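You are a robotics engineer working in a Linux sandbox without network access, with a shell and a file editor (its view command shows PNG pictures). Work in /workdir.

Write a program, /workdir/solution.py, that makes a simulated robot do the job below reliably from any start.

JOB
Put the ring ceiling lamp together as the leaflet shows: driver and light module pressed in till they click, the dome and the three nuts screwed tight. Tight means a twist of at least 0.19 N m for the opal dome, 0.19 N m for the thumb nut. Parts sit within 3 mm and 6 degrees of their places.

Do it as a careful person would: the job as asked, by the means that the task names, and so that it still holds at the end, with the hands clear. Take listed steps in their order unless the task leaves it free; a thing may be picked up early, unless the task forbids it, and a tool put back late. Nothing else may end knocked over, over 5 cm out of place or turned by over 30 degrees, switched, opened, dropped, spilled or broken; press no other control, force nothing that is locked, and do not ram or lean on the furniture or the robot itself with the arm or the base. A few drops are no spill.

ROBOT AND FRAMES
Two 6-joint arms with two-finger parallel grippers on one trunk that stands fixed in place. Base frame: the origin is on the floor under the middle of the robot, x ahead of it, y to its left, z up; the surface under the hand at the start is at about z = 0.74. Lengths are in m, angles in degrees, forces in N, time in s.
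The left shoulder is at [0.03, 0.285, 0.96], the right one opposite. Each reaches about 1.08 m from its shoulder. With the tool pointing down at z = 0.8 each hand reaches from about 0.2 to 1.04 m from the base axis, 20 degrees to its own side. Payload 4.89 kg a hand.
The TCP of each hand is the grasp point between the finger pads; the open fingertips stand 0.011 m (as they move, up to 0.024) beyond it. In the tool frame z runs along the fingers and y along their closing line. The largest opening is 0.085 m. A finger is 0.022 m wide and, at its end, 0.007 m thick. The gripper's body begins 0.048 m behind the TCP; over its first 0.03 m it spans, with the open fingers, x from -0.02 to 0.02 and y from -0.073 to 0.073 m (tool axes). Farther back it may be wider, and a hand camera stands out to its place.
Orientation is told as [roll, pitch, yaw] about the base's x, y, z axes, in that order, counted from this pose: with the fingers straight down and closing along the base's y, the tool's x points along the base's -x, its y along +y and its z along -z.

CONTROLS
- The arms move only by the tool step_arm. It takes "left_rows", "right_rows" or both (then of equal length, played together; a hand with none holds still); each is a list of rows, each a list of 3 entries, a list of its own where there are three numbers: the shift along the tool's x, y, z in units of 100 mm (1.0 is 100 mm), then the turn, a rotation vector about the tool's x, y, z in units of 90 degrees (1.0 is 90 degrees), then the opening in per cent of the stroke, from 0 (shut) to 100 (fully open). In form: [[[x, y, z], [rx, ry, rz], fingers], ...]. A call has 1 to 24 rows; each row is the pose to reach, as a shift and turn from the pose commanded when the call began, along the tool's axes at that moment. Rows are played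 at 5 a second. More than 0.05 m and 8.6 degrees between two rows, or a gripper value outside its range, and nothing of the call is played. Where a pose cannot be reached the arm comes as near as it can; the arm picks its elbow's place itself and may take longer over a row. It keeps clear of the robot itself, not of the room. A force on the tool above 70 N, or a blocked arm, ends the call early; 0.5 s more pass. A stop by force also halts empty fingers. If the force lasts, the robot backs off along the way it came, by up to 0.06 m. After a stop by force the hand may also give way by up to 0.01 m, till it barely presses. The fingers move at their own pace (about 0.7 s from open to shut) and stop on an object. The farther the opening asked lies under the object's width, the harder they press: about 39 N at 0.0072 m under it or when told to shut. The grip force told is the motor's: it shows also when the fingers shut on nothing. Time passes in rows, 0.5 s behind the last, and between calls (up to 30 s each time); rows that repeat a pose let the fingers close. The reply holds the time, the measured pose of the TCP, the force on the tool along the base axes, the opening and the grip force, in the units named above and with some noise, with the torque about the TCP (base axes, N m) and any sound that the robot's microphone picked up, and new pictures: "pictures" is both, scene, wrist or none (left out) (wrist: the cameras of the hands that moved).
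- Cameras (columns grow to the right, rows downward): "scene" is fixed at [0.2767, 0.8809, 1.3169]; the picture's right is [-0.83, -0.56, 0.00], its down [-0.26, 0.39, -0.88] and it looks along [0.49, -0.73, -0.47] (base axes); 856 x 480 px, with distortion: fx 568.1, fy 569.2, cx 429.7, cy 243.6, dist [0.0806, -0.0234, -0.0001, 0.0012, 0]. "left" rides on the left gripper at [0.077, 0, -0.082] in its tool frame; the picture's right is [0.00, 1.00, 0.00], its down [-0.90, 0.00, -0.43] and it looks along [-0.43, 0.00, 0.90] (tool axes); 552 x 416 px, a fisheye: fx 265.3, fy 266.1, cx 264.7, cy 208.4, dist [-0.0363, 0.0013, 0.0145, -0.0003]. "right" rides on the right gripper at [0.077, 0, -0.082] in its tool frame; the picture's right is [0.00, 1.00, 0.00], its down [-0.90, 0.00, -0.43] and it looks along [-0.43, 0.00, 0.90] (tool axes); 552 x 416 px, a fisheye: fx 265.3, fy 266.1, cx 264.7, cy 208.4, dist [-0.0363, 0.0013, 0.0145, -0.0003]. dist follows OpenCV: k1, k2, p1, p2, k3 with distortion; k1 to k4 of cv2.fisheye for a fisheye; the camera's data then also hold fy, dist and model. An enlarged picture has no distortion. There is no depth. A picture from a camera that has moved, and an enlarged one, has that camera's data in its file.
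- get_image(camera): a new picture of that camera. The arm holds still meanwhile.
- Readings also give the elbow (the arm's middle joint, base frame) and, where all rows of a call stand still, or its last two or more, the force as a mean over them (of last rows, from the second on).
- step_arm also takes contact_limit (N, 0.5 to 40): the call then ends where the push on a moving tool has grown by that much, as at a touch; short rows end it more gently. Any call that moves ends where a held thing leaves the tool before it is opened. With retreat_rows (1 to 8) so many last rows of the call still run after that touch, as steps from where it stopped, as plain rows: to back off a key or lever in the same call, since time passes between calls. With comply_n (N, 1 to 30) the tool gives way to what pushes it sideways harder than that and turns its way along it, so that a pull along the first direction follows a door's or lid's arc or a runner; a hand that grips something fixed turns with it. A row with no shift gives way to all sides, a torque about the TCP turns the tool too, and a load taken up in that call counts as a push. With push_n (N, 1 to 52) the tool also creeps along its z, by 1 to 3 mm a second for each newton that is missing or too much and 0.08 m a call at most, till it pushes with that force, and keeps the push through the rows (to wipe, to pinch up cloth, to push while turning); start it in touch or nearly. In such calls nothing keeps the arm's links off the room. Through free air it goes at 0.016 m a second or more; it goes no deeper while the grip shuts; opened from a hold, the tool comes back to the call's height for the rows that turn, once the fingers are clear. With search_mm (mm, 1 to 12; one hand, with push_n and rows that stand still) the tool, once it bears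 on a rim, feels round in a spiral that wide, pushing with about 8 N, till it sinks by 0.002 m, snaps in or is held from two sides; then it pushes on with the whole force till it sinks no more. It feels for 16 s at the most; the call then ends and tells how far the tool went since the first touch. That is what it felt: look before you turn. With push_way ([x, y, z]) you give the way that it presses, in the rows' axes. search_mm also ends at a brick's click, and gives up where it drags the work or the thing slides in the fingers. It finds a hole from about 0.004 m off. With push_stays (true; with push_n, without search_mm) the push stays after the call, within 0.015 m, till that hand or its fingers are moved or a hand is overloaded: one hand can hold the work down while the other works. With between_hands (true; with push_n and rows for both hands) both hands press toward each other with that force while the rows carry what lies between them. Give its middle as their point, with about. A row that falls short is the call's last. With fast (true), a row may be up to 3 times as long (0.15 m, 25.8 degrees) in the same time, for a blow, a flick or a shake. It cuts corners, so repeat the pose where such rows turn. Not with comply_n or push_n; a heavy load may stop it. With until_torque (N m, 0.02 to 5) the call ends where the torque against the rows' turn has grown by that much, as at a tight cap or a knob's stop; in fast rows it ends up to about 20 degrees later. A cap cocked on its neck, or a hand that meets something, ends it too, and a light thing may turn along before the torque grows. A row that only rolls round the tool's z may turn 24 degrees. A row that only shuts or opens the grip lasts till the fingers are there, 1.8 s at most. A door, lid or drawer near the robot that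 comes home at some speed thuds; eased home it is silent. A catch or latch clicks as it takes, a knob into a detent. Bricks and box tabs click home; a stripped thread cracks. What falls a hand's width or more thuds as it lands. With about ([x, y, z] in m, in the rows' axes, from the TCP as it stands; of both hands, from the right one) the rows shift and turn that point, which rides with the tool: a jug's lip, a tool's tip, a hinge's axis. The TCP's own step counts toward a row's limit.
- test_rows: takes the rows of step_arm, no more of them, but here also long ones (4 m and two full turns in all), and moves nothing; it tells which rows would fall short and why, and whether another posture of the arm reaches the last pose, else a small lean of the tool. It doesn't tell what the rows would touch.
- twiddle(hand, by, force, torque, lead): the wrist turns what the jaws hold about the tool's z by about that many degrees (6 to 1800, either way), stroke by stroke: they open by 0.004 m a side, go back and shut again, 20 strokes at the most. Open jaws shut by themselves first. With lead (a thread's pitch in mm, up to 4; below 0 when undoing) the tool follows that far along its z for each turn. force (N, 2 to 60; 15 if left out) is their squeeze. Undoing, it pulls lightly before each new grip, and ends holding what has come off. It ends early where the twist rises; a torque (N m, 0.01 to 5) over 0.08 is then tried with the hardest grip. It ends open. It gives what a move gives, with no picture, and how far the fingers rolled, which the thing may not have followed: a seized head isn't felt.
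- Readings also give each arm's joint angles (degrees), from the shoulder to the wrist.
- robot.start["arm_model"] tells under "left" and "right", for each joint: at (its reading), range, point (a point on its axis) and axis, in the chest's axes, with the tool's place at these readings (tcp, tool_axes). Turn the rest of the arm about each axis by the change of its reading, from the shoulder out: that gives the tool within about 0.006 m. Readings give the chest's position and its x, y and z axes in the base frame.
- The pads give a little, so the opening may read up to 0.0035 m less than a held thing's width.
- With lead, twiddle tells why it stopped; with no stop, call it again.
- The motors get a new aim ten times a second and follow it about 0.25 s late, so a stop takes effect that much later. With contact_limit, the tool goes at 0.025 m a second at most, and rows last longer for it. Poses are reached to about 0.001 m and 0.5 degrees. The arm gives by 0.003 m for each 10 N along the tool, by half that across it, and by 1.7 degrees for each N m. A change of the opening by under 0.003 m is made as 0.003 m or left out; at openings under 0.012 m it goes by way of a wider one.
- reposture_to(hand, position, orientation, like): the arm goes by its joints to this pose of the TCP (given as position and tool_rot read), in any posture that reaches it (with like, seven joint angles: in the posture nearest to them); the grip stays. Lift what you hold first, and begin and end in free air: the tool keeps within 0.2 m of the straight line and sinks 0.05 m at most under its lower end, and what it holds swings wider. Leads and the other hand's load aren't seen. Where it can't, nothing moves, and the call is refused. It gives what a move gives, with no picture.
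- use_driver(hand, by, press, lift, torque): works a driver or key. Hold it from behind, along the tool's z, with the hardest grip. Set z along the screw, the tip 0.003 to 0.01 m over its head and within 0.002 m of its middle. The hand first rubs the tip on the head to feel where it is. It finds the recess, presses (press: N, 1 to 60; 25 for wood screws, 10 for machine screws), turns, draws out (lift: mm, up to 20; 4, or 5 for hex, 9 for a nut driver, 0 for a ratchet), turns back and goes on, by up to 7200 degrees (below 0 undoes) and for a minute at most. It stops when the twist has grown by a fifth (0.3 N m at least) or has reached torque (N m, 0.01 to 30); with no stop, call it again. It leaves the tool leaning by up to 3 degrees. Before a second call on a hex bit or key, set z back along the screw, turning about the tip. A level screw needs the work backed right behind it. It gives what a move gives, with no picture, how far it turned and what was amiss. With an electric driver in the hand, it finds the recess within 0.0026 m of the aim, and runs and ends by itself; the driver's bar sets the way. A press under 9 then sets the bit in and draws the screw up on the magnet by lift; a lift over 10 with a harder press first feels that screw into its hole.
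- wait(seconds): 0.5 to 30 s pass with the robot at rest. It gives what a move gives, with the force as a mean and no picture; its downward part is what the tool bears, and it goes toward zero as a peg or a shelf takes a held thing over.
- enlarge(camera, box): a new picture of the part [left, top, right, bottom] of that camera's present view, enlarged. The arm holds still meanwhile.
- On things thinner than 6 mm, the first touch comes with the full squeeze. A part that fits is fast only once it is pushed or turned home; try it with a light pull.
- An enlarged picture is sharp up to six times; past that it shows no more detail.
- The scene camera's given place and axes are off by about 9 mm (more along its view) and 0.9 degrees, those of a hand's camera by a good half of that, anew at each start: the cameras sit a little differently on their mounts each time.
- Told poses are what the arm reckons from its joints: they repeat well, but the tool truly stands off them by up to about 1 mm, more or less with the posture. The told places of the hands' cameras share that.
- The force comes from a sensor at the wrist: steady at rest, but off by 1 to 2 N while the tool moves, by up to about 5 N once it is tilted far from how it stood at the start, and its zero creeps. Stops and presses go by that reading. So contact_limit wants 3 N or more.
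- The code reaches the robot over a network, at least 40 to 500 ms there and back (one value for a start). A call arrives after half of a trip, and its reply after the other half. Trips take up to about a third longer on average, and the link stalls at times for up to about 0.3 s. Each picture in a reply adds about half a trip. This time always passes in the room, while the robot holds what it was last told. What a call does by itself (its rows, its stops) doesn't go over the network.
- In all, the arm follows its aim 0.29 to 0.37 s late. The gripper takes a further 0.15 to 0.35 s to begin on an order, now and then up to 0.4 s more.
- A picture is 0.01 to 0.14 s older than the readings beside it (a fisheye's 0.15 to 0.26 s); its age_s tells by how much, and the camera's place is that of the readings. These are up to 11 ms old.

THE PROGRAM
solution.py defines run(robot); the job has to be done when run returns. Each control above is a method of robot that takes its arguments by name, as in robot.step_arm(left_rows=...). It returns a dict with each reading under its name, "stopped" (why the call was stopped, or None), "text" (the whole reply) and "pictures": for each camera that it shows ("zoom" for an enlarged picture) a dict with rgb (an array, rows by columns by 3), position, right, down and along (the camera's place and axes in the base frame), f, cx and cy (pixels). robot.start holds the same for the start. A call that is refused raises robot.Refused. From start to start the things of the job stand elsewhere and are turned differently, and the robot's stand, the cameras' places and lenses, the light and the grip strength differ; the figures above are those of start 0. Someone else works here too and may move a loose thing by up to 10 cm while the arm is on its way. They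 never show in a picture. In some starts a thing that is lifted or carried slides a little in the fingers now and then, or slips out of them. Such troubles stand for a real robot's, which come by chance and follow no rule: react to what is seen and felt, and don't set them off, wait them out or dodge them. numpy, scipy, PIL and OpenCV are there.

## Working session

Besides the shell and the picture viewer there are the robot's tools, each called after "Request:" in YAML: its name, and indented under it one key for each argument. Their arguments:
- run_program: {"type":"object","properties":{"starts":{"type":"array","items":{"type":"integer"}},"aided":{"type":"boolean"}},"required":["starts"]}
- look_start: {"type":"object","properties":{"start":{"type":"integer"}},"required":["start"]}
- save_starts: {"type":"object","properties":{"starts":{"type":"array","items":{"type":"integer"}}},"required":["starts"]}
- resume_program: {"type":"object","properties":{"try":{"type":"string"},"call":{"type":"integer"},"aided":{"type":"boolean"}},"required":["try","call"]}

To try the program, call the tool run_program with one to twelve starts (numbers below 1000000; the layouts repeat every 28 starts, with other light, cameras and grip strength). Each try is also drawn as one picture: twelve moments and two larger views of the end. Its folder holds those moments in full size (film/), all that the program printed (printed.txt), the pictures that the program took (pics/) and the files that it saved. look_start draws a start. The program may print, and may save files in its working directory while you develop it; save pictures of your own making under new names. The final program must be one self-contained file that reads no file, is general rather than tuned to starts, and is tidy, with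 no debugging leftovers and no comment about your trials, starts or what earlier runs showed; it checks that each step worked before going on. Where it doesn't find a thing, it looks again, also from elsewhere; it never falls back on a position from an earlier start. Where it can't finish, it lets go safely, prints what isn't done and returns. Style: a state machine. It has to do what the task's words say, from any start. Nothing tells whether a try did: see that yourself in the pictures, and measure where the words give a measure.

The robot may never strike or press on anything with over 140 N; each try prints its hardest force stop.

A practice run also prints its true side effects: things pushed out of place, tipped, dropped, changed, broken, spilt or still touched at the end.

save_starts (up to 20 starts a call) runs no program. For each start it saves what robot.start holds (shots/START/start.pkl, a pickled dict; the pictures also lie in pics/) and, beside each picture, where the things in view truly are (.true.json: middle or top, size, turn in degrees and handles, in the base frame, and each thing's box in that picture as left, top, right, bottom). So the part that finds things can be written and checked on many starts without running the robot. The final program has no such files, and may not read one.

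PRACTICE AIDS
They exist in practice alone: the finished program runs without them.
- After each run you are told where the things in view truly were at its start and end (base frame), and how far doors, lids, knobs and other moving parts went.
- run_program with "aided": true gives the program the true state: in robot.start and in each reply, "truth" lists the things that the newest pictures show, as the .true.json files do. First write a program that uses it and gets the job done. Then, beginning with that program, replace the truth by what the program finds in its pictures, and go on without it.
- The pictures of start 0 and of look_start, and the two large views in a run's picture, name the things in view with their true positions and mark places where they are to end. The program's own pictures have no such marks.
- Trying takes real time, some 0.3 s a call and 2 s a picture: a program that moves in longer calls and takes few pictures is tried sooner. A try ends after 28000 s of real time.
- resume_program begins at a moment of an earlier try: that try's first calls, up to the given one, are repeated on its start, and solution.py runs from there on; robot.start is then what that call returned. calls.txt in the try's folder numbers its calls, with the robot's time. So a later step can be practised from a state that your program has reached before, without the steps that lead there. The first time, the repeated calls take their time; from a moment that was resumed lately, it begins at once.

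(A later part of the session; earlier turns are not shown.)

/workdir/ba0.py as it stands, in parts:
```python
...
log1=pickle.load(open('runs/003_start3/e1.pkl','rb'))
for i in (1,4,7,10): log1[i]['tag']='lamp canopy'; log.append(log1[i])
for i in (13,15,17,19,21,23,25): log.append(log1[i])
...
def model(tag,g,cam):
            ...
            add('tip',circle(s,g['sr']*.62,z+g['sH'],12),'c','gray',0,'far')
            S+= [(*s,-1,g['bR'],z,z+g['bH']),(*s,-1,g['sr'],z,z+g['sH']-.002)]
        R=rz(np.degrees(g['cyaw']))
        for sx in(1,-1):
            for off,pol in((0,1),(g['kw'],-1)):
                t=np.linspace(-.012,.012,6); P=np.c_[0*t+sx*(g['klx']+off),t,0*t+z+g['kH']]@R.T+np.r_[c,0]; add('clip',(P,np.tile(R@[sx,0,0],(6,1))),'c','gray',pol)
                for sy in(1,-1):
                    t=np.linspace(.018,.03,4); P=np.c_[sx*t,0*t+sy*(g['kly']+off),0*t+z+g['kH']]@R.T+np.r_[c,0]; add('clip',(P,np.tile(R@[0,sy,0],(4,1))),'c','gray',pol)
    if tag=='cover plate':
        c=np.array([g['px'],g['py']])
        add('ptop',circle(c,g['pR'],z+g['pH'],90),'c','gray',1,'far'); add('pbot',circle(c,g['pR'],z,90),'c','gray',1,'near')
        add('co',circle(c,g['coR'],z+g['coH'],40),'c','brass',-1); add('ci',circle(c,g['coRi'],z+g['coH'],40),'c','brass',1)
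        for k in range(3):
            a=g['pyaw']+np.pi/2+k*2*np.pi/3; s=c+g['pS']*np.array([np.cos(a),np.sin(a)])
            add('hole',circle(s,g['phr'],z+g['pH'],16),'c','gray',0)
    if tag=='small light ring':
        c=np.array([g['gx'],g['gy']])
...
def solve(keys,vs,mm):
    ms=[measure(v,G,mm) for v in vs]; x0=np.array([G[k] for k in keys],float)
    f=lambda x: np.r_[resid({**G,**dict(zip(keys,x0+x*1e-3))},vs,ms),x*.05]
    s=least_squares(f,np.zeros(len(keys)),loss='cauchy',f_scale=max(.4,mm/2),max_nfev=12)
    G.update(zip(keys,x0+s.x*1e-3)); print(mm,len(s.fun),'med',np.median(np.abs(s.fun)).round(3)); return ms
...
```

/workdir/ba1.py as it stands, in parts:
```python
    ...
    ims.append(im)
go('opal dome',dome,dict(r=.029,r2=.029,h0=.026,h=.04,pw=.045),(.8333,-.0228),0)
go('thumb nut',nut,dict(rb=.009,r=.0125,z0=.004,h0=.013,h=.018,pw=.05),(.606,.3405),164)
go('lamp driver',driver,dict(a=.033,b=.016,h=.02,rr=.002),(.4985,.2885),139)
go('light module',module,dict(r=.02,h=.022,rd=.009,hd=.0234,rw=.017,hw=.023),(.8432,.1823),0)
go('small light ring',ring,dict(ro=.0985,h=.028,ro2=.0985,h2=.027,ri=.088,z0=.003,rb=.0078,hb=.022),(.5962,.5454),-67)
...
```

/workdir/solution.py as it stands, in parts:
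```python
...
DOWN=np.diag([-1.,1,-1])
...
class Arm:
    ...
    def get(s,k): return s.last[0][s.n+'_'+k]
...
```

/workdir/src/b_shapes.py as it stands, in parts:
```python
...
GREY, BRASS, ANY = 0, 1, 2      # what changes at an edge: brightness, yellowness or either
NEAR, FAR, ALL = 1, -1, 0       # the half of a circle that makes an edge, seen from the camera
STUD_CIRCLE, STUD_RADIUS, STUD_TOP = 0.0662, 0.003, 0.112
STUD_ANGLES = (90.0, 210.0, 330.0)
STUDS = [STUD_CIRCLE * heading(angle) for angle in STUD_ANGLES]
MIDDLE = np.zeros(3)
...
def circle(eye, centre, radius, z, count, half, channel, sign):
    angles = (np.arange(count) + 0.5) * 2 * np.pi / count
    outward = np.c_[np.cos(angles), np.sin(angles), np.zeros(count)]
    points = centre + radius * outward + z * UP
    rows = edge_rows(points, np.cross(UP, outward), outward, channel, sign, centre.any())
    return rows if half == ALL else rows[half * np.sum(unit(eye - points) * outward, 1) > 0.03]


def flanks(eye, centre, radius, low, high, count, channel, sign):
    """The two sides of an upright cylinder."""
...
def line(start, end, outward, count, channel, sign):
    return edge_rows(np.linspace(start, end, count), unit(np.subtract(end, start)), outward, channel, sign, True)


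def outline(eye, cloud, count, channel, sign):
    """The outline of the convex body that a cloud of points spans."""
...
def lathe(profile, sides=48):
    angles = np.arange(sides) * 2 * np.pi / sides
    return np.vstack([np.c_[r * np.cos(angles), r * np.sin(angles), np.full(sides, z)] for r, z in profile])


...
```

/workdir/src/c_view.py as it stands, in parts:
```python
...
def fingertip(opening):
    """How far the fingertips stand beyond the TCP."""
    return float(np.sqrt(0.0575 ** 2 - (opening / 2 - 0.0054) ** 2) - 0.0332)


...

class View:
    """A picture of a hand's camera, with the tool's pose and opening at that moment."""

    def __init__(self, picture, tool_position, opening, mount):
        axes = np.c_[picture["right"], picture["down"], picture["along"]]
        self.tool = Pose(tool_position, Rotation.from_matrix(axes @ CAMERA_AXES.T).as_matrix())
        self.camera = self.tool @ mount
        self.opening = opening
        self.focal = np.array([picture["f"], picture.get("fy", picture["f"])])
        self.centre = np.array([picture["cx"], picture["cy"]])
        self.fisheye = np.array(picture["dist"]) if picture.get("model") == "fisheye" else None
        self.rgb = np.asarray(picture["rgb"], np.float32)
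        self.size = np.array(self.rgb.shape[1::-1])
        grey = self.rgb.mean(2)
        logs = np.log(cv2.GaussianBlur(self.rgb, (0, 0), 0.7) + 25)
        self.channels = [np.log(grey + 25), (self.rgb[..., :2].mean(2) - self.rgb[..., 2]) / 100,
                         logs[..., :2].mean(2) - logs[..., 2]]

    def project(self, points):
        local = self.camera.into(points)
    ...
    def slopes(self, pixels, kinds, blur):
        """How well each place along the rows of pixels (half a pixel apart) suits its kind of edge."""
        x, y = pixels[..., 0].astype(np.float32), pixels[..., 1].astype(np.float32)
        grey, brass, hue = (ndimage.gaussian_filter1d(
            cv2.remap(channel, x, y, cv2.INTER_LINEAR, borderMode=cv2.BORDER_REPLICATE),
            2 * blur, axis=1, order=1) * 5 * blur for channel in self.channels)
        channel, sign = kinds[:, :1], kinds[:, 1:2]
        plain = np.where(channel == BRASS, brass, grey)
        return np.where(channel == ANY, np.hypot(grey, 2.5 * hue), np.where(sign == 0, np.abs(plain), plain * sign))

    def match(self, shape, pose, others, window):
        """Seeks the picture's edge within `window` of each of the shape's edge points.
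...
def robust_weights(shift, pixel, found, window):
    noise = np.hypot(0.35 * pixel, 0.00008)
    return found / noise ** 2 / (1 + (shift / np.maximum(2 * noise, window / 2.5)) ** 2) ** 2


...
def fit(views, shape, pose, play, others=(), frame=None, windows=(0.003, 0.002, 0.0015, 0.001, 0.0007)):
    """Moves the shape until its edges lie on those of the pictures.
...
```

View /workdir/v/m.png

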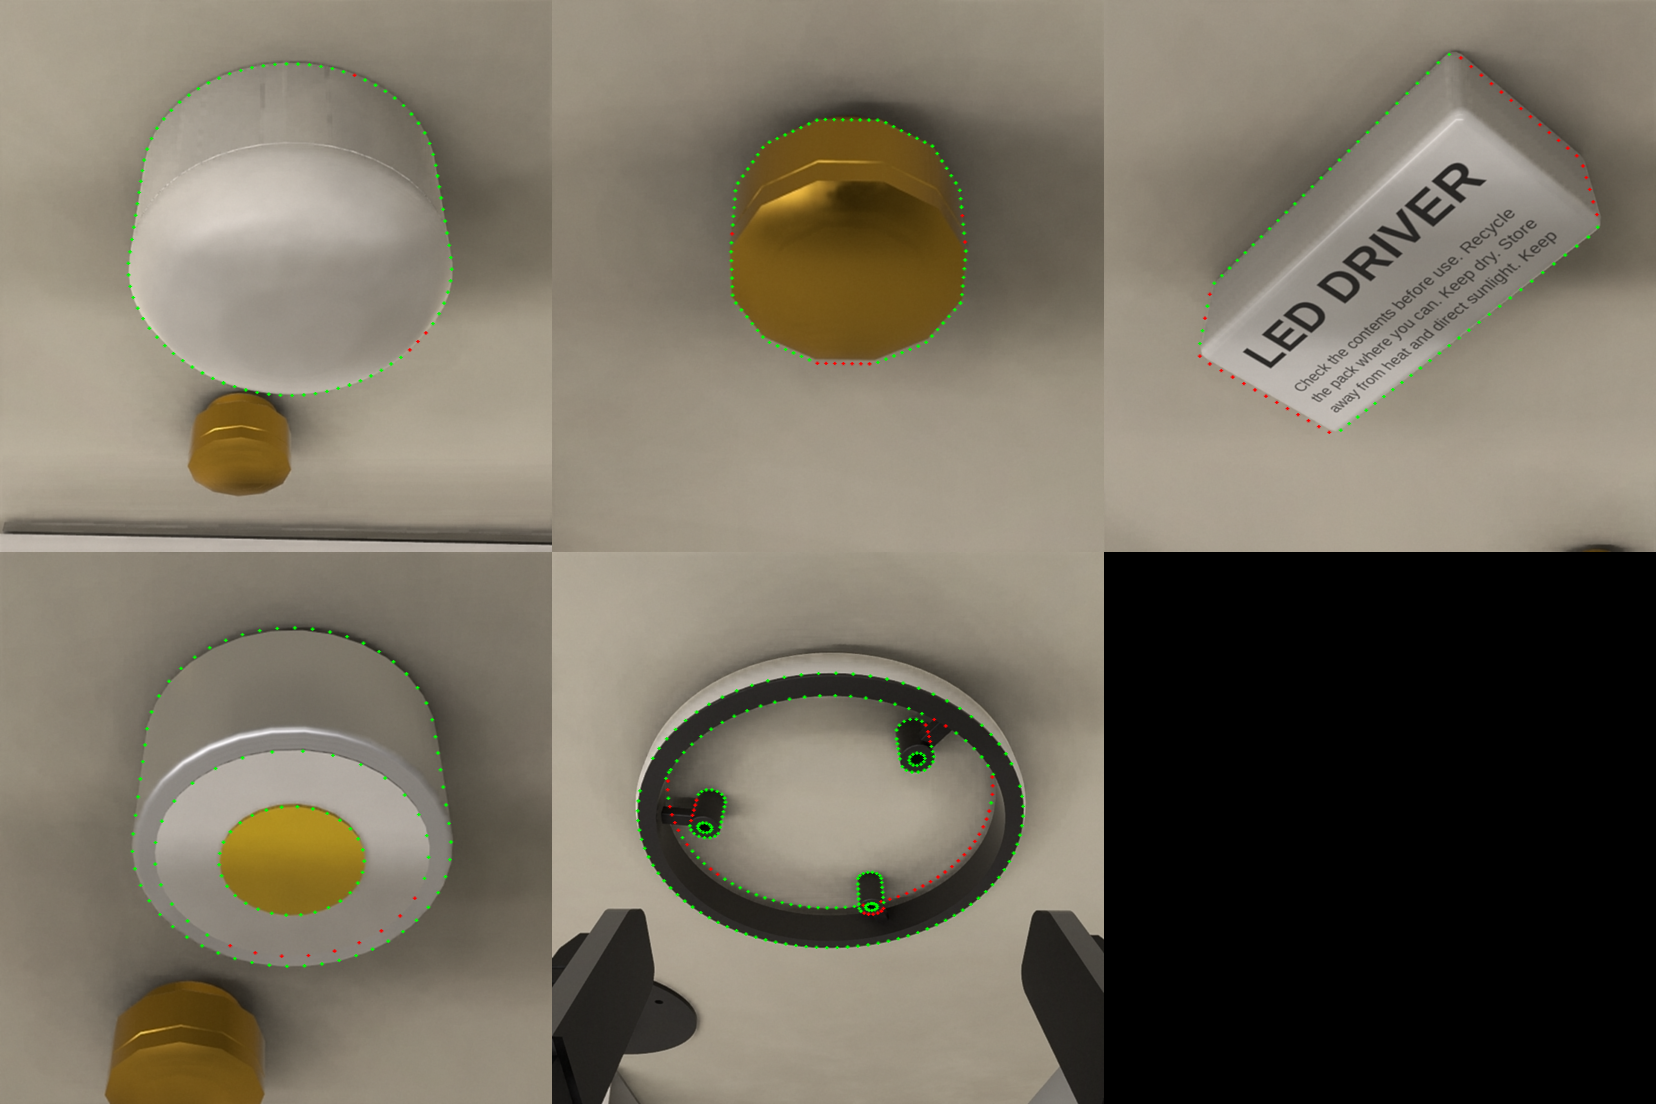

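```bash
cd /workdir
cat >> src/b_shapes.py <<'EOF'

class Shape:
    """What the eye and the hand need to know of a part.

    tubes: upright tubes that enclose it; blinds: those that can hide its own edges;
    width: where it is gripped; tips: how high above its foot the fingertips go then;
    period: the turn about its axis that makes no difference, 0 if none does.
    """
    name, radius, height, width, tips, period = "", 0.0, 0.0, 0.0, 0.0, 0.0
    blinds = ()

    @property
    def tubes(self):
        return [(MIDDLE, -1.0, self.radius, 0.0, self.height)]


class Canopy(Shape):
    name, radius, height, period = "canopy", 0.0852, 0.027, 360.0
    inner, floor, boss = 0.0811, 0.005, 0.0069
    blinds = [(MIDDLE, inner, radius, 0.0, height)] + [(stud, -1.0, 0.0069, 0.0, 0.0273) for stud in STUDS] + [
        (stud, -1.0, STUD_RADIUS, 0.0, STUD_TOP - 0.002) for stud in STUDS]
    tubes = blinds

    def edges(self, eye):
        rows = [circle(eye, MIDDLE, self.radius, self.height, 70, FAR, GREY, 1),
                circle(eye, MIDDLE, self.radius, 0.0, 70, NEAR, GREY, 1),
                circle(eye, MIDDLE, self.inner, self.height, 70, NEAR, GREY, -1),
                circle(eye, MIDDLE, self.inner, self.floor, 70, FAR, GREY, -1)]
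        for stud in STUDS:
            rows += [flanks(eye, stud, self.boss, 0.008, 0.024, 4, GREY, 1),
                     circle(eye, stud, self.boss, self.floor, 12, NEAR, GREY, 1),
                     circle(eye, stud, self.boss, 0.0273, 12, FAR, GREY, 1)]
        for x, (wall, sign) in itertools.product((1, -1), ((0.0, 1), (0.0028, -1))):
            end, side = x * (0.0337 + wall), 0.0166 + wall
            rows.append(line((end, -0.012, 0.0116), (end, 0.012, 0.0116), (x, 0, 0), 5, GREY, sign))
            rows += [line((x * 0.018, y * side, 0.0116), (x * 0.03, y * side, 0.0116), (0, y, 0), 3, GREY, sign)
                     for y in (1, -1)]
        return np.vstack(rows + [Studs(0.04).edges(eye)])


class Studs(Shape):
    """The canopy's studs, from the height at which they are bare."""
    name, period = "studs", 120.0
    tip = lathe([(STUD_RADIUS, STUD_TOP - 0.004), (STUD_RADIUS, STUD_TOP - 0.0016), (0.0018, STUD_TOP)], 24)

    def __init__(self, bare, studs=STUDS):
        self.bare, self.studs = bare, studs

    def edges(self, eye):
        rows = []
        for stud in self.studs:
            tip = outline(eye, self.tip + stud, 20, ANY, 0)
            count = int(6 + 120 * (STUD_TOP - self.bare))
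            rows += [flanks(eye, stud, STUD_RADIUS, self.bare + 0.001, STUD_TOP - 0.002, count, ANY, 0),
                     tip[tip[:, 2] > STUD_TOP - 0.0017]]
        rows = np.vstack(rows)
        rows[:, -1] = 1
        return rows


class Driver(Shape):
    name, radius, height, width, tips, period = "driver", 0.036, 0.0202, 0.066, 0.009, 180.0
    cloud = np.vstack([0.002 * lathe([(np.cos(t), np.sin(t)) for t in np.linspace(-1.5, 1.5, 5)], 12) + corner
                       for corner in itertools.product((-0.031, 0.031), (-0.014, 0.014), (0.002, 0.0182))])
    tubes = [(np.array([x, 0.0, 0.0]), -1.0, 0.02, 0.0, 0.0202) for x in (-0.019, 0.0, 0.019)]

    def edges(self, eye):
        rows = outline(eye, self.cloud, 90, ANY, 0)
        rows[:, -1] = 1
        return rows


class Plate(Shape):
    name, radius, height, width, tips, period = "cover plate", 0.0852, 0.0165, 0.0492, 0.0055, 120.0
    thickness, bore = 0.0034, 0.0204
    blinds = [(MIDDLE, bore, width / 2, thickness, height)]
    tubes = blinds + [(MIDDLE, -1.0, radius, 0.0, thickness)]

    def edges(self, eye):
        return np.vstack([circle(eye, MIDDLE, self.radius, self.thickness, 80, FAR, GREY, 1),
                          circle(eye, MIDDLE, self.radius, 0.0, 80, NEAR, GREY, 1),
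                          circle(eye, MIDDLE, self.width / 2, self.height, 36, ALL, BRASS, -1),
                          circle(eye, MIDDLE, self.bore, self.height, 36, ALL, BRASS, 1)]
                         + [circle(eye, hole, 0.0036, self.thickness, 20, NEAR, GREY, -1) for hole in STUDS]
                         + [circle(eye, hole, 0.0036, 0.0, 14, FAR, GREY, -1) for hole in STUDS])


class Module(Shape):
    name, radius, height, width, tips = "light module", 0.02, 0.0234, 0.04, 0.015
    cloud = lathe([(0.0195, 0.0), (0.02, 0.0005), (0.02, 0.022), (0.019, 0.023)])

    def edges(self, eye):
        rows = [outline(eye, self.cloud, 60, ANY, 0)]
        if eye[2] > self.height:
            rows += [circle(eye, MIDDLE, 0.00905, self.height, 36, ALL, BRASS, -1),
                     circle(eye, MIDDLE, 0.01705, 0.023, 20, ALL, GREY, 0)]
        return np.vstack(rows)


class Dome(Shape):
    name, radius, height, width, tips = "dome", 0.0292, 0.04, 0.058, 0.014
    cloud = lathe([(0.0293, 0.0), (0.0292, 0.026), (0.0286, 0.0276), (0.0267, 0.0302), (0.0237, 0.0333),
                   (0.0197, 0.0362), (0.012, 0.0388), (0.002, 0.04)])

    def edges(self, eye):
        return outline(eye, self.cloud, 90, ANY, 0)


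class Ring(Shape):
    height, width, tips, period = 0.0273, 0.011, 0.008, 120.0
    boss, boss_top, foot = 0.0077, 0.0218, 0.004

    def __init__(self, name, radius):
        self.name, self.radius = name, radius
        self.inner, self.outer = radius - 0.0108, radius - 0.0018
        self.blinds = [(MIDDLE, self.inner, self.outer, self.foot, self.height)] + [
            (stud, 0.0036, self.boss, 0.0, self.boss_top) for stud in STUDS]

    @property
    def tubes(self):
        spokes = [(r * heading(angle), -1.0, 0.004, 0.011, 0.02) for angle in STUD_ANGLES
                  for r in np.arange(0.076, self.inner, 0.007)]
        return [(MIDDLE, self.inner, self.radius, self.foot, self.height)] + self.blinds[1:] + spokes

    def edges(self, eye):
        rows = [circle(eye, MIDDLE, self.outer, self.height, 110, FAR, GREY, 1),
                circle(eye, MIDDLE, self.outer, self.height - 0.0016, 110, NEAR, GREY, 1),
                circle(eye, MIDDLE, self.inner, self.height, 110, NEAR, GREY, -1)]
        for stud in STUDS:
            rows += [flanks(eye, stud, self.boss, 0.003, 0.019, 5, GREY, 1),
                     circle(eye, stud, self.boss, 0.0, 18, NEAR, GREY, 1),
                     circle(eye, stud, self.boss, self.boss_top, 18, FAR, GREY, 1),
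                     circle(eye, stud, 0.0036, self.boss_top, 12, ALL, GREY, 1)]
        return np.vstack(rows)


class Sleeve(Shape):
    name, radius, height, width, tips = "sleeve", 0.009, 0.026, 0.018, 0.008
    cloud = lathe([(0.0086, 0.0), (0.00895, 0.0004), (0.00895, 0.0256), (0.0086, 0.026)], 32)

    def edges(self, eye):
        rows = [outline(eye, self.cloud, 60, BRASS, -1)]
        if not 0 < eye[2] < self.height:
            rows.append(circle(eye, MIDDLE, 0.00365, self.height * (eye[2] > 0), 20, ALL, GREY, 1))
        return np.vstack(rows)


class Nut(Shape):
    name, radius, height, width, tips, period = "nut", 0.0125, 0.018, 0.0243, 0.005, 30.0
    cloud = lathe([(0.009, 0.0), (0.01255, 0.0046), (0.01255, 0.0148), (0.008, 0.017), (0.001, 0.018)], 12)

    def edges(self, eye):
        rows = outline(eye, self.cloud, 72, BRASS, -1)
        rows[:, -1] = 1
        return rows


CANOPY, DRIVER, PLATE, MODULE, DOME, SLEEVE, NUT = Canopy(), Driver(), Plate(), Module(), Dome(), Sleeve(), Nut()
SMALL_RING, LARGE_RING = Ring("small ring", 0.1), Ring("large ring", 0.13)

EOF
cat >> src/c_view.py <<'EOF'

def agreement(view, shape, pose, shifts, others=(), keyed=False, blur=0.0012):
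    """For each shift of the shape, how well the picture's edges follow its own, from 0 to 1."""
    points, normals, kinds = view.edges(shape, pose, others)
    if keyed:
        points, normals, kinds = (column[kinds[:, 2] > 0] for column in (points, normals, kinds))
    if len(points) < 6:
        return np.zeros(len(shifts))
    pixels = view.project(points + shifts[:, None]).astype(np.float32)
    across = view.project(points + 1e-4 * normals) - view.project(points)
    gradients = view.gradients(np.clip(blur * 1e4 * np.median(np.linalg.norm(across, axis=1)), 0.8, 6))
    grey, brass, hue = (np.sum(cv2.remap(gradient, pixels, None, cv2.INTER_LINEAR) * unit(across), -1)
                        for gradient in gradients)
    return np.clip(suits(grey, brass, hue, kinds[:, 0], kinds[:, 1]) / 0.3, -0.3, 1).mean(1)


def sweep(view, shape, pose, reach, others=(), turns=(0.0,), step=0.0012):
    """The level shift and the turn of the shape that suit the picture best."""
    line_up = np.arange(-reach, reach + step / 2, step)
    shifts = np.array([(x, y, 0.0) for x in line_up for y in line_up])
    best = (-np.inf, pose)
    for angle in turns:
        turned = Pose(pose.p, spin(angle) @ pose.R)
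        scores = agreement(view, shape, turned, shifts, others, blur=step)
        if scores.max() > best[0]:
            best = (scores.max(), turned.shifted(shifts[scores.argmax()]))
    return best[1]


def best_turn(view, shape, pose, others=()):
    """The shape turned about its axis so that its keyed edges suit the picture best."""
    poses = [pose @ Pose(R=spin(angle)) for angle in np.arange(0.0, shape.period, 1.5)]
    return max(poses, key=lambda turned: agreement(view, shape, turned, np.zeros((1, 3)), others, True)[0])

EOF
python3 - <<'EOF'
s=open('src/c_view.py').read()
s=s.replace('''        channel, sign = kinds[:, :1], kinds[:, 1:2]
        plain = np.where(channel == BRASS, brass, grey)
        return np.where(channel == ANY, np.hypot(grey, 2.5 * hue), np.where(sign == 0, np.abs(plain), plain * sign))
''','''        return suits(grey, brass, hue, kinds[:, :1], kinds[:, 1:2])

    def gradients(self, blur):
        blur = round(2 * blur + 0.4) / 2
        if blur not in self.cache:
            smooth = [cv2.GaussianBlur(channel, (0, 0), blur) for channel in self.channels]
            self.cache[blur] = [np.dstack(np.gradient(channel)[::-1]) * np.float32(2.5 * blur) for channel in smooth]
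        return self.cache[blur]
''')
s=s.replace('''class View:''','''def suits(grey, brass, hue, channel, sign):
    """How strongly these steps of brightness, yellowness and hue speak for an edge of the given kind."""
    plain = np.where(channel == BRASS, brass, grey)
    return np.where(channel == ANY, np.hypot(grey, 2.5 * hue), np.where(sign == 0, np.abs(plain), plain * sign))


class View:''')
s=s.replace('''                         logs[..., :2].mean(2) - logs[..., 2]]
''','''                         logs[..., :2].mean(2) - logs[..., 2]]
        self.cache = {}
''')
s+='''
def calibrate(views, shape, pose, mount):
    """Finds where the camera sits on the hand, from views of one thing taken with the hand turned differently.

    Gives the camera's pose in the tool frame and the thing's fit.
    """
    stiffness = 1 / np.r_[[0.006] * 3, np.radians([0.8] * 3), 0.02, 0.02, 0.002, np.radians([0.1, 0.1, 5.0])] ** 2
    poses = [fit([view], shape, sweep(view, shape, pose, 0.014), [0.006] * 3 + [1, 1, 3]).pose for view in views]
    moved = np.zeros(12)
    for window in (0.001, 0.002, 0.001, 0.0007):
        rows = []
        for view, seen in zip(views, poses):
            points, normals, shift, pixel, found = view.match(shape, seen, (), min(window, 0.001))
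            own = seen.into(points)
            rows.append((own, view.camera.into(points + normals * shift[:, None]), normals @ view.camera.R, pixel,
                         robust_weights(shift, pixel, found, 0.001)))
        for _ in range(4):
            normal, pull = np.diag(stiffness), -stiffness * moved
            for view, (own, edge, normals, pixel, weights) in zip(views, rows):
                camera = view.tool @ mount
                points, outward = pose.out(own), normals @ camera.R.T
                shift = np.sum((edge - camera.into(points)) * normals, 1)
                levers = np.c_[-normals, -np.cross(edge, normals), outward, np.cross(points - pose.p, outward)]
                normal = normal + levers.T @ (levers * weights[:, None]) / 8
                pull = pull + levers.T @ (weights * shift) / 8
            step = np.linalg.solve(normal, pull)
            moved += step
            mount = mount @ Pose(step[:3], turn(np.degrees(step[3:6])))
            pose = Pose(pose.p + step[6:9], turn(np.degrees(step[9:])) @ pose.R)
        poses = [pose] * len(views)
        for view in views:
            view.camera = view.tool @ mount
    return mount, fit(views, shape, pose, [0.001] * 3 + [0.01, 0.01, 1], windows=(0.001, 0.0007))

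'''
open('src/c_view.py','w').write(s)
EOF
cat > src/e_hand.py <<'EOF'

# ---------------------------------------------------------------------------------------------
# A hand
# ---------------------------------------------------------------------------------------------

STROKE = 0.085


def tool_pose(p, yaw, lean=(0.0, 0.0, 0.0)):
    """The tool's pose with the fingers down, turned by `yaw` and then leant by a rotation vector."""
    return Pose(p, turn(lean) @ spin(yaw) @ DOWN)


class Hand:
    """One arm with its gripper and camera."""

    def __init__(self, robot, name):
        self.robot, self.name = robot, name
        self.side = 1 if name == "left" else -1
        self.shoulder = np.add(robot.start["chest position"], robot.start["arm_model"][name]["point"][0])
        self.mount = Pose(CAMERA_AT, CAMERA_AXES)
        self.calibrated = False
        self.reply = robot.start
        self.aim = self.pose
        self.asked = STROKE
        self.resting = True

    def reading(self, what):
        return np.array(self.reply[self.name + "_" + what])

    @property
    def pose(self):
        angles = Rotation.from_euler("xyz", self.reading("tool_rot"), degrees=True)
        return Pose(self.reading("position"), angles.as_matrix() @ DOWN)

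    @property
    def opening(self):
        return float(self.reading("opening"))

    def posture(self, pose):
        """The distance from shoulder to wrist at this pose of the tool, and the arm's bearing."""
        wrist = pose.p - 0.242 * pose.R[:, 2] - self.shoulder
        out = bearing(wrist) + self.side * np.degrees(np.arcsin(0.127 / max(np.hypot(*wrist[:2]), 0.13)))
        wrist = wrist - 0.1 * unit(np.cross(pose.R[:, 2], heading(out + 90)))
        return np.hypot(wrist @ heading(out), wrist[2]), out

    def roll(self, pose):
        """How far the wrist is rolled from its middle at this pose."""
        return wrap(Pose(R=pose.R @ DOWN).yaw - self.posture(pose)[1])

    def reaches(self, pose, roll=160.0):
        return 0.3 < self.posture(pose)[0] < 0.806 and abs(self.roll(pose)) < roll

    def path(self, start, end, step, turn_step=8.0):
        """Poses from one to the other, with the wrist rolled the way round that its joint allows."""
        leans = [lean_of(-pose.R[:, 2]) for pose in (start, end)]
        yaws = [self.roll(pose) + self.posture(pose)[1] for pose in (start, end)]
        angle = np.hypot(yaws[1] - yaws[0], np.linalg.norm(leans[1] - leans[0]))
        count = int(np.ceil(max(np.linalg.norm(end.p - start.p) / step, angle / turn_step, 1)))
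        return [tool_pose(*(a + (b - a) * t for a, b in ((start.p, end.p), yaws, leans)))
                for t in np.arange(1, count + 1) / count]

    def play(self, poses, **options):
        """Moves through the poses; tells whether all of them were played."""
        self.resting = False
        for first in range(0, len(poses), 20):
            chunk = poses[first:first + 20]
            rows = [[(10 * self.aim.into(pose.p)).tolist(), (turn_of(self.aim.R.T @ pose.R) / 90).tolist(),
                     100 * self.asked / STROKE] for pose in chunk]
            self.reply = self.robot.step_arm(**{self.name + "_rows": rows}, **options)
            self.aim = chunk[-1]
            if self.reply["stopped"]:
                self.aim = self.pose
                return False
        return True

    def go(self, *targets, step=0.04, **options):
        """Moves along straight lines, easing in and out."""
        poses, start = [], self.aim
        for target in targets:
            poses += self.path(start, target, step)
            start = target
        if np.linalg.norm(poses[0].p - self.aim.p) > 0.012:
            poses = self.path(self.aim, poses[0], step / 2, 90.0) + poses[1:]
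            before = poses[-2] if len(poses) > 1 else self.aim
            poses = poses[:-1] + self.path(before, poses[-1], step / 3, 90.0)
        done = self.play(poses, **options)
        if done and self.strays(0.0012, 0.7) and np.linalg.norm(self.reading("force")) < 8:
            self.rest()
            if self.strays(0.0012, 0.7):
                self.aim = self.pose
        return done

    def strays(self, distance, angle, target=None):
        target = target or self.aim
        return (np.linalg.norm(self.pose.p - target.p) > distance
                or np.linalg.norm(turn_of(target.R @ self.pose.R.T)) > angle)

    def corrected(self, target):
        """The aim that takes the tool from where it truly stands to the target."""
        return Pose(self.aim.p + target.p - self.pose.p, target.R @ self.pose.R.T @ self.aim.R)

    def settle(self, target):
        """Brings the tool as near to the target as the joints' friction lets it come."""
        for _ in range(3):
            if apart(self.pose.p, target.p) < 0.0003 and not self.strays(0.001, 0.4, target):
                break
            self.play(self.path(self.aim, self.corrected(target), 0.01))

    def fingers(self, opening):
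        self.asked = float(np.clip(opening, 0.0, STROKE))
        self.play([self.aim] * 2)

    def rest(self):
        self.reply = self.robot.wait(seconds=0.5)
        self.resting = True

    def view(self, points=None):
        """A picture from the hand's camera: the whole of it, or enlarged around the points."""
        if not self.resting:
            self.rest()
        if points is None:
            picture = self.robot.get_image(camera=self.name)["pictures"][self.name]
        else:
            whole = View(self.robot.start["pictures"][self.name], MIDDLE, STROKE, self.mount)
            whole.camera = self.pose @ self.mount
            pixels = whole.project(points)
            low, high = np.clip([pixels.min(0), pixels.max(0)], 0, whole.size - 1)
            half = min(max(np.max(high - low) / 2, 45), 170)
            middle = np.clip((low + high) / 2, half, whole.size - 1 - half)
            box = np.round(np.r_[middle - half, middle + half]).astype(int).tolist()
            picture = self.robot.enlarge(camera=self.name, box=box)["pictures"]["zoom"]
        return View(picture, self.pose.p, self.opening, self.mount)

EOF
mkdir -p dev; cat > dev/common.py <<'EOF'

# ---- development only ----
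import pickle
LOG=[]
_fit=fit
def draw(view,fits,others=()):
    im=view.rgb[:,:,::-1].astype(np.uint8).copy()
    for f in fits:
        p,n,s,px,ok=view.match(f.shape,f.pose,others,.0008)
        if len(p):
            for u,g in zip(view.project(p),ok&(np.abs(s)<np.maximum(.9*px,.0004))): cv2.circle(im,tuple((u*16).astype(int)),14,(0,255,0) if g else (0,0,255),-1,cv2.LINE_AA,4)
    return im
def P(pose): return '(%s | lean %s yaw %.2f)'%((pose.p*1000).round(2).tolist(),lean_of(pose.R[:,2]*np.sign(pose.R[2,2]))[:2].round(2).tolist(),(pose if pose.R[2,2]>0 else Pose(R=pose.R@DOWN)).yaw)
def F(f): return '%s %s share %.2f n %d sd %s'%(f.shape.name,P(f.pose),f.share,f.count,np.r_[f.spread[:3]*1000,np.degrees(f.spread[3:])].round(2).tolist())
def extra(r):
    return ' ; '.join(l for l in r['text'].split('\n') if not l.startswith(('left_','right_','clock','chest')) and 'joints allow' not in l)
def show(h,tag=''):
    print('%s t=%.0f %s F %s T %s w %.1f g %s %s'%(tag,h.reply['clock'],P(h.pose),h.reading('force').tolist(),h.reading('torque').tolist(),h.opening*1000,h.reading('gripper_force'),extra(h.reply)))
def around(shape,pose,margin=.01):
    r=shape.radius+margin; top=STUD_TOP if shape is CANOPY else shape.height
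    return pose.out(lathe([(r,0),(r if shape is not CANOPY else .07+margin,top)],12))
def scene_zoom(robot,p,half=45):
    pic=robot.start['pictures'].get('scene') or SCENE
    q=np.array(p)-pic['position']; u=np.array([q@pic['right'],q@pic['down']])/(q@pic['along'])*pic['f']+[pic['cx'],pic['cy']]
    return robot.enlarge(camera='scene',box=[int(u[0]-half*1.78),int(u[1]-half),int(u[0]+half*1.78),int(u[1]+half)])['pictures']['zoom']
EOF
cat > dev/e4.py <<'EOF'
def run(robot):
    L=Hand(robot,'left'); Rt=Hand(robot,'right')
    T={}
    for t in robot.start['truth']: T.setdefault(t['name'],[]).append(Pose([*t['centre'][:2],.74],spin(t['yaw'])))
    N=[0]
    def save(view,fits,tag,others=()):
        N[0]+=1; cv2.imwrite('d%02d_%s.png'%(N[0],tag),draw(view,fits,others))
        for f in fits: print(N[0],tag,F(f))
        LOG.append((tag,view.rgb.astype(np.uint8),view.focal,view.centre,view.fisheye,view.tool.p,view.tool.R,view.camera.p,view.camera.R,view.opening,[(f.shape.name,f.pose.p,f.pose.R) for f in fits]))
    def side(tag,p):
        N[0]+=1; cv2.imwrite('d%02d_%s.png'%(N[0],tag),scene_zoom(robot,p)['rgb'][:,:,::-1])
    Rt.go(tool_pose([.45,-.5,1.08],0))
    lamp=T['lamp canopy'][0]; views=[]
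    for yaw,lean in((90,0),(0,-15),(-100,0)):
        R=tool_pose([0,0,0],yaw,[0,lean,0]).R
        L.go(Pose(lamp.p+[0,0,.05]-R@[-.035,0,.135],R)); views.append(L.view(around(CANOPY,lamp)))
    L.mount,f=calibrate(views,CANOPY,lamp,L.mount); lamp=f.pose; table=lamp.p[2]
    d=Pose(CAMERA_AT,CAMERA_AXES).inverse()@L.mount; print('cal',d.p*1000,turn_of(d.R))
    for v in views: save(v,[f],'cal')
    TRAVEL=table+.17
    def up(): return L.aim.at_height(max(TRAVEL,L.aim.p[2]))
    def pick(shape,pose,grasp_of):
        g=grasp_of(pose); L.asked=STROKE
        L.go(up(),g.at_height(TRAVEL),g.at_height(table+(.11 if shape.radius<.05 else .16)))
        pose=pose.at_height(table)
        v=L.view(around(shape,pose)); f=fit([v],shape,sweep(v,shape,pose,.006),[.003,.003,.0002,.05,.05,3]); save(v,[f],'table')
        g=grasp_of(f.pose); L.asked=min(STROKE,shape.width+.018)
        L.go(g.shifted([0,0,.03])); L.go(g,step=.005,contact_limit=6); L.settle(g); show(L,'at')
        L.fingers(0); show(L,'shut'); held=L.pose.inverse()@f.pose
        L.go(L.aim.shifted([0,0,.04]),step=.015); L.rest(); show(L,'lifted')
        return in_hand(shape,held)
    def in_hand(shape,held):
        pose=L.pose@held; v=L.view(around(shape,pose,.004)) if shape.radius<.05 else L.view()
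        f=fit([v],shape,v.tool@held,[.001,.001,.001,1.5,1.5,1.5],frame=v.tool.R); save(v,[f],'hand')
        new=v.tool.inverse()@f.pose; print('   held change',((new.p-held.p)*1000).round(2),turn_of(new.R@held.R.T).round(2))
        return new
    def top_grasp(shape,yaw_of):
        return lambda pose: tool_pose(pose.p+[0,0,shape.tips+fingertip(shape.width)],yaw_of(pose))
    def target(seat,held,period,yaw=None):
        best=None
        for k in np.arange(0,360,period or 5):
            t=seat@Pose(R=spin(k))@held.inverse()
            c=abs(wrap(Pose(R=t.R@DOWN).yaw-(yaw or 0)))
            if best is None or c<best[0]: best=(c,t)
        return best[1]
    def lower(t,heights,limit=5):
        for z,step in heights:
            ok=L.go(L.corrected(t.shifted([0,0,z])),step=step,contact_limit=limit); L.rest(); show(L,'  low %.0f: left %.1f'%(z*1000,(L.pose.p[2]-t.p[2])*1000))
            if not ok: return False
        return True
    def release(w):
        L.fingers(w); L.go(L.aim.shifted([0,0,.02]),step=.01); L.go(up())
    try:
        # driver
        held=pick(DRIVER,T['lamp driver'][0],top_grasp(DRIVER,lambda p:wrap(p.yaw+90,180)))
        t=target(lamp@Pose([0,0,.005]),held,180)
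        L.go(up(),t.at_height(TRAVEL),t.shifted([0,0,.03])); held=in_hand(DRIVER,held); t=target(lamp@Pose([0,0,.005]),held,180)
        L.settle(t.shifted([0,0,.012])); lower(t,[(.003,.001),(-.002,.001)]); side('driver',lamp.p+[0,0,.05])
        for push in(10,20,30):
            L.play([L.aim]*8,push_n=push); L.aim=L.pose; show(L,'push %d left %.1f'%(push,(L.pose.p[2]-t.p[2])*1000))
            if 'click' in L.reply['text']: break
        release(.078); side('driver',lamp.p+[0,0,.05])
        L.asked=STROKE; L.go(tool_pose(lamp.p+[.02,0,.18],0)); v=L.view(around(CANOPY,lamp)); f=fit([v],CANOPY,lamp,[.002,.002,.0001,.02,.02,1],[(DRIVER,lamp@Pose([0,0,.005]))]); save(v,[f,fit([v],DRIVER,lamp@Pose([0,0,.005]),[.0003,.0003,.003,1,1,1])],'lamp'); lamp=f.pose
        # plate
        held=pick(PLATE,T['cover plate'][0],top_grasp(PLATE,lambda p:wrap(p.yaw+90,60)))
        seat=lamp@Pose([0,0,.0273]); t=target(seat,held,120)
        L.go(up(),t.at_height(TRAVEL),t.shifted([0,0,.095])); held=in_hand(PLATE,held); t=target(seat,held,120)
        L.settle(t.shifted([0,0,.089])); side('plate',lamp.p+[0,0,.08]); save(L.view(),[],'plate')
        if lower(t,[(.078,.001),(.05,.004),(.02,.004),(.004,.004),(-.002,.001)]) or L.pose.p[2]-t.p[2]<.003: release(.06)
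        else: return
        side('plate',lamp.p+[0,0,.05])
        L.asked=STROKE; L.go(tool_pose(lamp.p+[.02,0,.18],0)); v=L.view(around(CANOPY,lamp)); f=fit([v],PLATE,seat,[.002,.002,.002,.5,.5,1]); save(v,[f,fit([v],Studs(.035),lamp,[.001,.001,.0001,.02,.02,1])],'lamp'); plate=f.pose
        # module
        held=pick(MODULE,T['light module'][0],top_grasp(MODULE,lambda p:0))
        seat=plate@Pose([0,0,.0034]); yaw=wrap(lamp.yaw+90,60); t=target(seat,held,0,yaw)
        L.go(up(),t.at_height(TRAVEL),t.shifted([0,0,.035])); held=in_hand(MODULE,held); t=target(seat,held,0,yaw)
        L.settle(t.shifted([0,0,.018])); lower(t,[(.008,.001),(-.002,.001)]); side('module',lamp.p+[0,0,.05])
        for push in(10,20,30):
            L.play([L.aim]*8,push_n=push); L.aim=L.pose; show(L,'push %d left %.1f'%(push,(L.pose.p[2]-t.p[2])*1000))
            if 'click' in L.reply['text']: break
        release(.05); side('module',lamp.p+[0,0,.05])
        # dome
        held=pick(DOME,T['opal dome'][0],top_grasp(DOME,lambda p:0))
        t=target(seat,held,0,yaw+12)
        L.go(up(),t.at_height(TRAVEL),t.shifted([0,0,.035])); held=in_hand(DOME,held); t=target(seat,held,0,yaw+12)
        L.settle(t.shifted([0,0,.026])); lower(t,[(.016,.001),(-.002,.001)],4); side('dome',lamp.p+[0,0,.05])
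        print('STATE',repr((lamp.p.tolist(),lamp.yaw,t.p.tolist(),L.mount.p.tolist(),turn_of(L.mount.R).tolist())))
    finally:
        pickle.dump(LOG,open('log.pkl','wb'))
EOF
cat > build.sh <<'EOF'
#!/bin/bash
# build.sh [dev tails...]
cat src/*.py "$@" > solution.py; python3 -c "import solution"
EOF
chmod +x build.sh; ./build.sh dev/common.py dev/e4.py
```

```text
(no output)
```

Request:
run_program:
  starts: [3]
  aided: true

```text
start 3: the program ran to its end; ended at 195 s after 138 calls; force stops 0; side effects: ringlamp dome is still touched; picture: runs/006_start3/film.png
truly, at the start (base frame, m): lamp canopy middle [0.677, 0.142, 0.796], turned -86.0 degrees; cover plate middle [0.847, 0.341, 0.748], turned -93.0 degrees; small light ring middle [0.595, 0.546, 0.754], turned -67.0 degrees; large light ring middle [0.717, -0.311, 0.754], turned 168.0 degrees; spacer sleeve middle [0.509, 0.385, 0.753], turned 99.0 degrees; spacer sleeve middle [0.622, -0.05, 0.753], turned -118.0 degrees; spacer sleeve middle [0.667, 0.281, 0.753], turned 61.0 degrees; lamp driver middle [0.498, 0.289, 0.75], turned 139.0 degrees; light module middle [0.843, 0.183, 0.752], turned -4.0 degrees; opal dome middle [0.833, -0.022, 0.76], turned -125.0 degrees; thumb nut middle [0.606, 0.341, 0.749], turned 164.0 degrees; thumb nut middle [0.899, 0.167, 0.749], turned -149.0 degrees; thumb nut middle [0.908, -0.033, 0.749], turned 117.0 degrees
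truly, at the end (base frame, m): lamp canopy middle [0.677, 0.142, 0.796], turned -86.0 degrees; cover plate middle [0.676, 0.141, 0.776], turned -86.0 degrees; small light ring middle [0.595, 0.546, 0.754], turned -67.0 degrees; large light ring middle [0.717, -0.311, 0.754], turned 168.0 degrees; spacer sleeve middle [0.509, 0.385, 0.753], turned 99.0 degrees; spacer sleeve middle [0.622, -0.05, 0.753], turned -118.0 degrees; spacer sleeve middle [0.667, 0.281, 0.753], turned 61.0 degrees; opal dome middle [0.676, 0.142, 0.798], turned -108.0 degrees; thumb nut middle [0.606, 0.341, 0.749], turned 164.0 degrees; thumb nut middle [0.899, 0.167, 0.749], turned -149.0 degrees; thumb nut middle [0.908, -0.033, 0.749], turned 117.0 degrees; leaflet middle [1.059, 0.104, 0.873], turned -92.0 degrees
.9] T [-0.01, 0.02, 0.0] w 39.5 g 42.1 
18 hand light module ([843.56, 182.87, 780.33] | lean [0.02, -0.5] yaw -5.44) share 0.88 n 100 sd [0.19, 0.1, 0.2, 0.29, 0.27, 1.42]
   held change [-0.31  0.53 -0.06] [-0.08 -0.49  0.12]
19 hand light module ([676.35, 141.38, 806.13] | lean [-0.08, 0.22] yaw -2.35) share 1.00 n 100 sd [0.14, 0.09, 0.17, 0.27, 0.24, 1.38]
   held change [-0.12 -0.    0.1 ] [ 0.01 -0.07 -0.14]
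  low 8: left 10.1 t=146 ([677.6, 142.5, 819.7] | lean [-1.04, 0.74] yaw 3.21) F [-0.5, -0.3, 3.4] T [0.04, 0.12, 0.01] w 39.5 g 42.9 
  low -2: left 6.6 t=148 ([677.8, 142.1, 816.2] | lean [-0.94, 0.75] yaw 3.21) F [-0.5, 0.4, -0.1] T [-0.04, -0.02, 0.04] w 39.5 g 42.5 
push 10 left 5.6 t=151 ([678.0, 141.9, 815.2] | lean [-0.94, 0.65] yaw 3.21) F [-0.4, 3.0, 8.6] T [-0.07, 0.04, 0.04] w 39.5 g 42.3 
push 20 left 0.7 t=153 ([677.8, 141.7, 810.3] | lean [-0.73, 0.46] yaw 3.20) F [-2.4, 3.7, 19.4] T [0.13, 0.14, 0.03] w 39.5 g 42.9 heard: snap
push 30 left 0.6 t=156 ([677.9, 141.7, 810.2] | lean [-0.63, 0.47] yaw 3.20) F [-5.0, 4.5, 28.1] T [0.19, 0.17, 0.04] w 39.5 g 42.9 
22 table dome ([833.42, -22.58, 740.56] | lean [-0.0, -0.0] yaw -125.08) share 1.00 n 90 sd [0.07, 0.05, 0.14, 0.05, 0.05, 1.54]
at t=173 ([833.6, -22.7, 773.2] | lean [0.1, -0.4] yaw 0.00) F [0.1, 0.4, 0.1] T [-0.05, 0.03, 0.01] w 76.0 g 0.0 
shut t=176 ([833.6, -22.7, 773.5] | lean [0.1, -0.4] yaw 0.00) F [0.5, 0.4, 0.3] T [-0.06, 0.08, 0.02] w 57.6 g 42.7 
lifted t=180 ([833.6, -23.0, 813.5] | lean [0.1, -0.4] yaw 0.00) F [0.3, 0.3, -0.9] T [-0.03, 0.05, 0.0] w 57.6 g 42.6 
23 hand dome ([833.6, -22.88, 780.98] | lean [-0.16, -0.43] yaw -124.85) share 0.97 n 69 sd [0.15, 0.09, 0.13, 0.4, 0.73, 1.27]
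   held change [-0.17  0.03 -0.42] [ 0.12 -0.4  -0.14]
24 hand dome ([676.43, 140.75, 806.32] | lean [-0.11, -0.08] yaw -107.50) share 1.00 n 69 sd [0.15, 0.09, 0.13, 0.41, 0.73, 1.27]
   held change [0.04 0.01 0.16] [ 0.   -0.14 -0.05]
  low 16: left 16.0 t=191 ([676.3, 141.4, 820.5] | lean [0.07, 0.13] yaw 17.30) F [0.2, -0.1, -0.4] T [0.02, 0.03, 0.0] w 57.6 g 42.7 
  low -2: left 6.7 t=195 ([677.0, 141.2, 811.2] | lean [0.07, 0.13] yaw 17.30) F [0.8, 0.8, 0.5] T [-0.09, -0.03, 0.01] w 57.6 g 42.4 
STATE ([0.6766264235511017, 0.14167710283560517, 0.7406688371059721], -86.29865731333764, [0.6773166158371611, 0.14148407747063393, 0.8045135688229537], [0.07323960142504533, -0.0016882618248569312, -0.0846885120772212], [-19.806585533849614, -20.1435313407109, 88.52835498070046])
```

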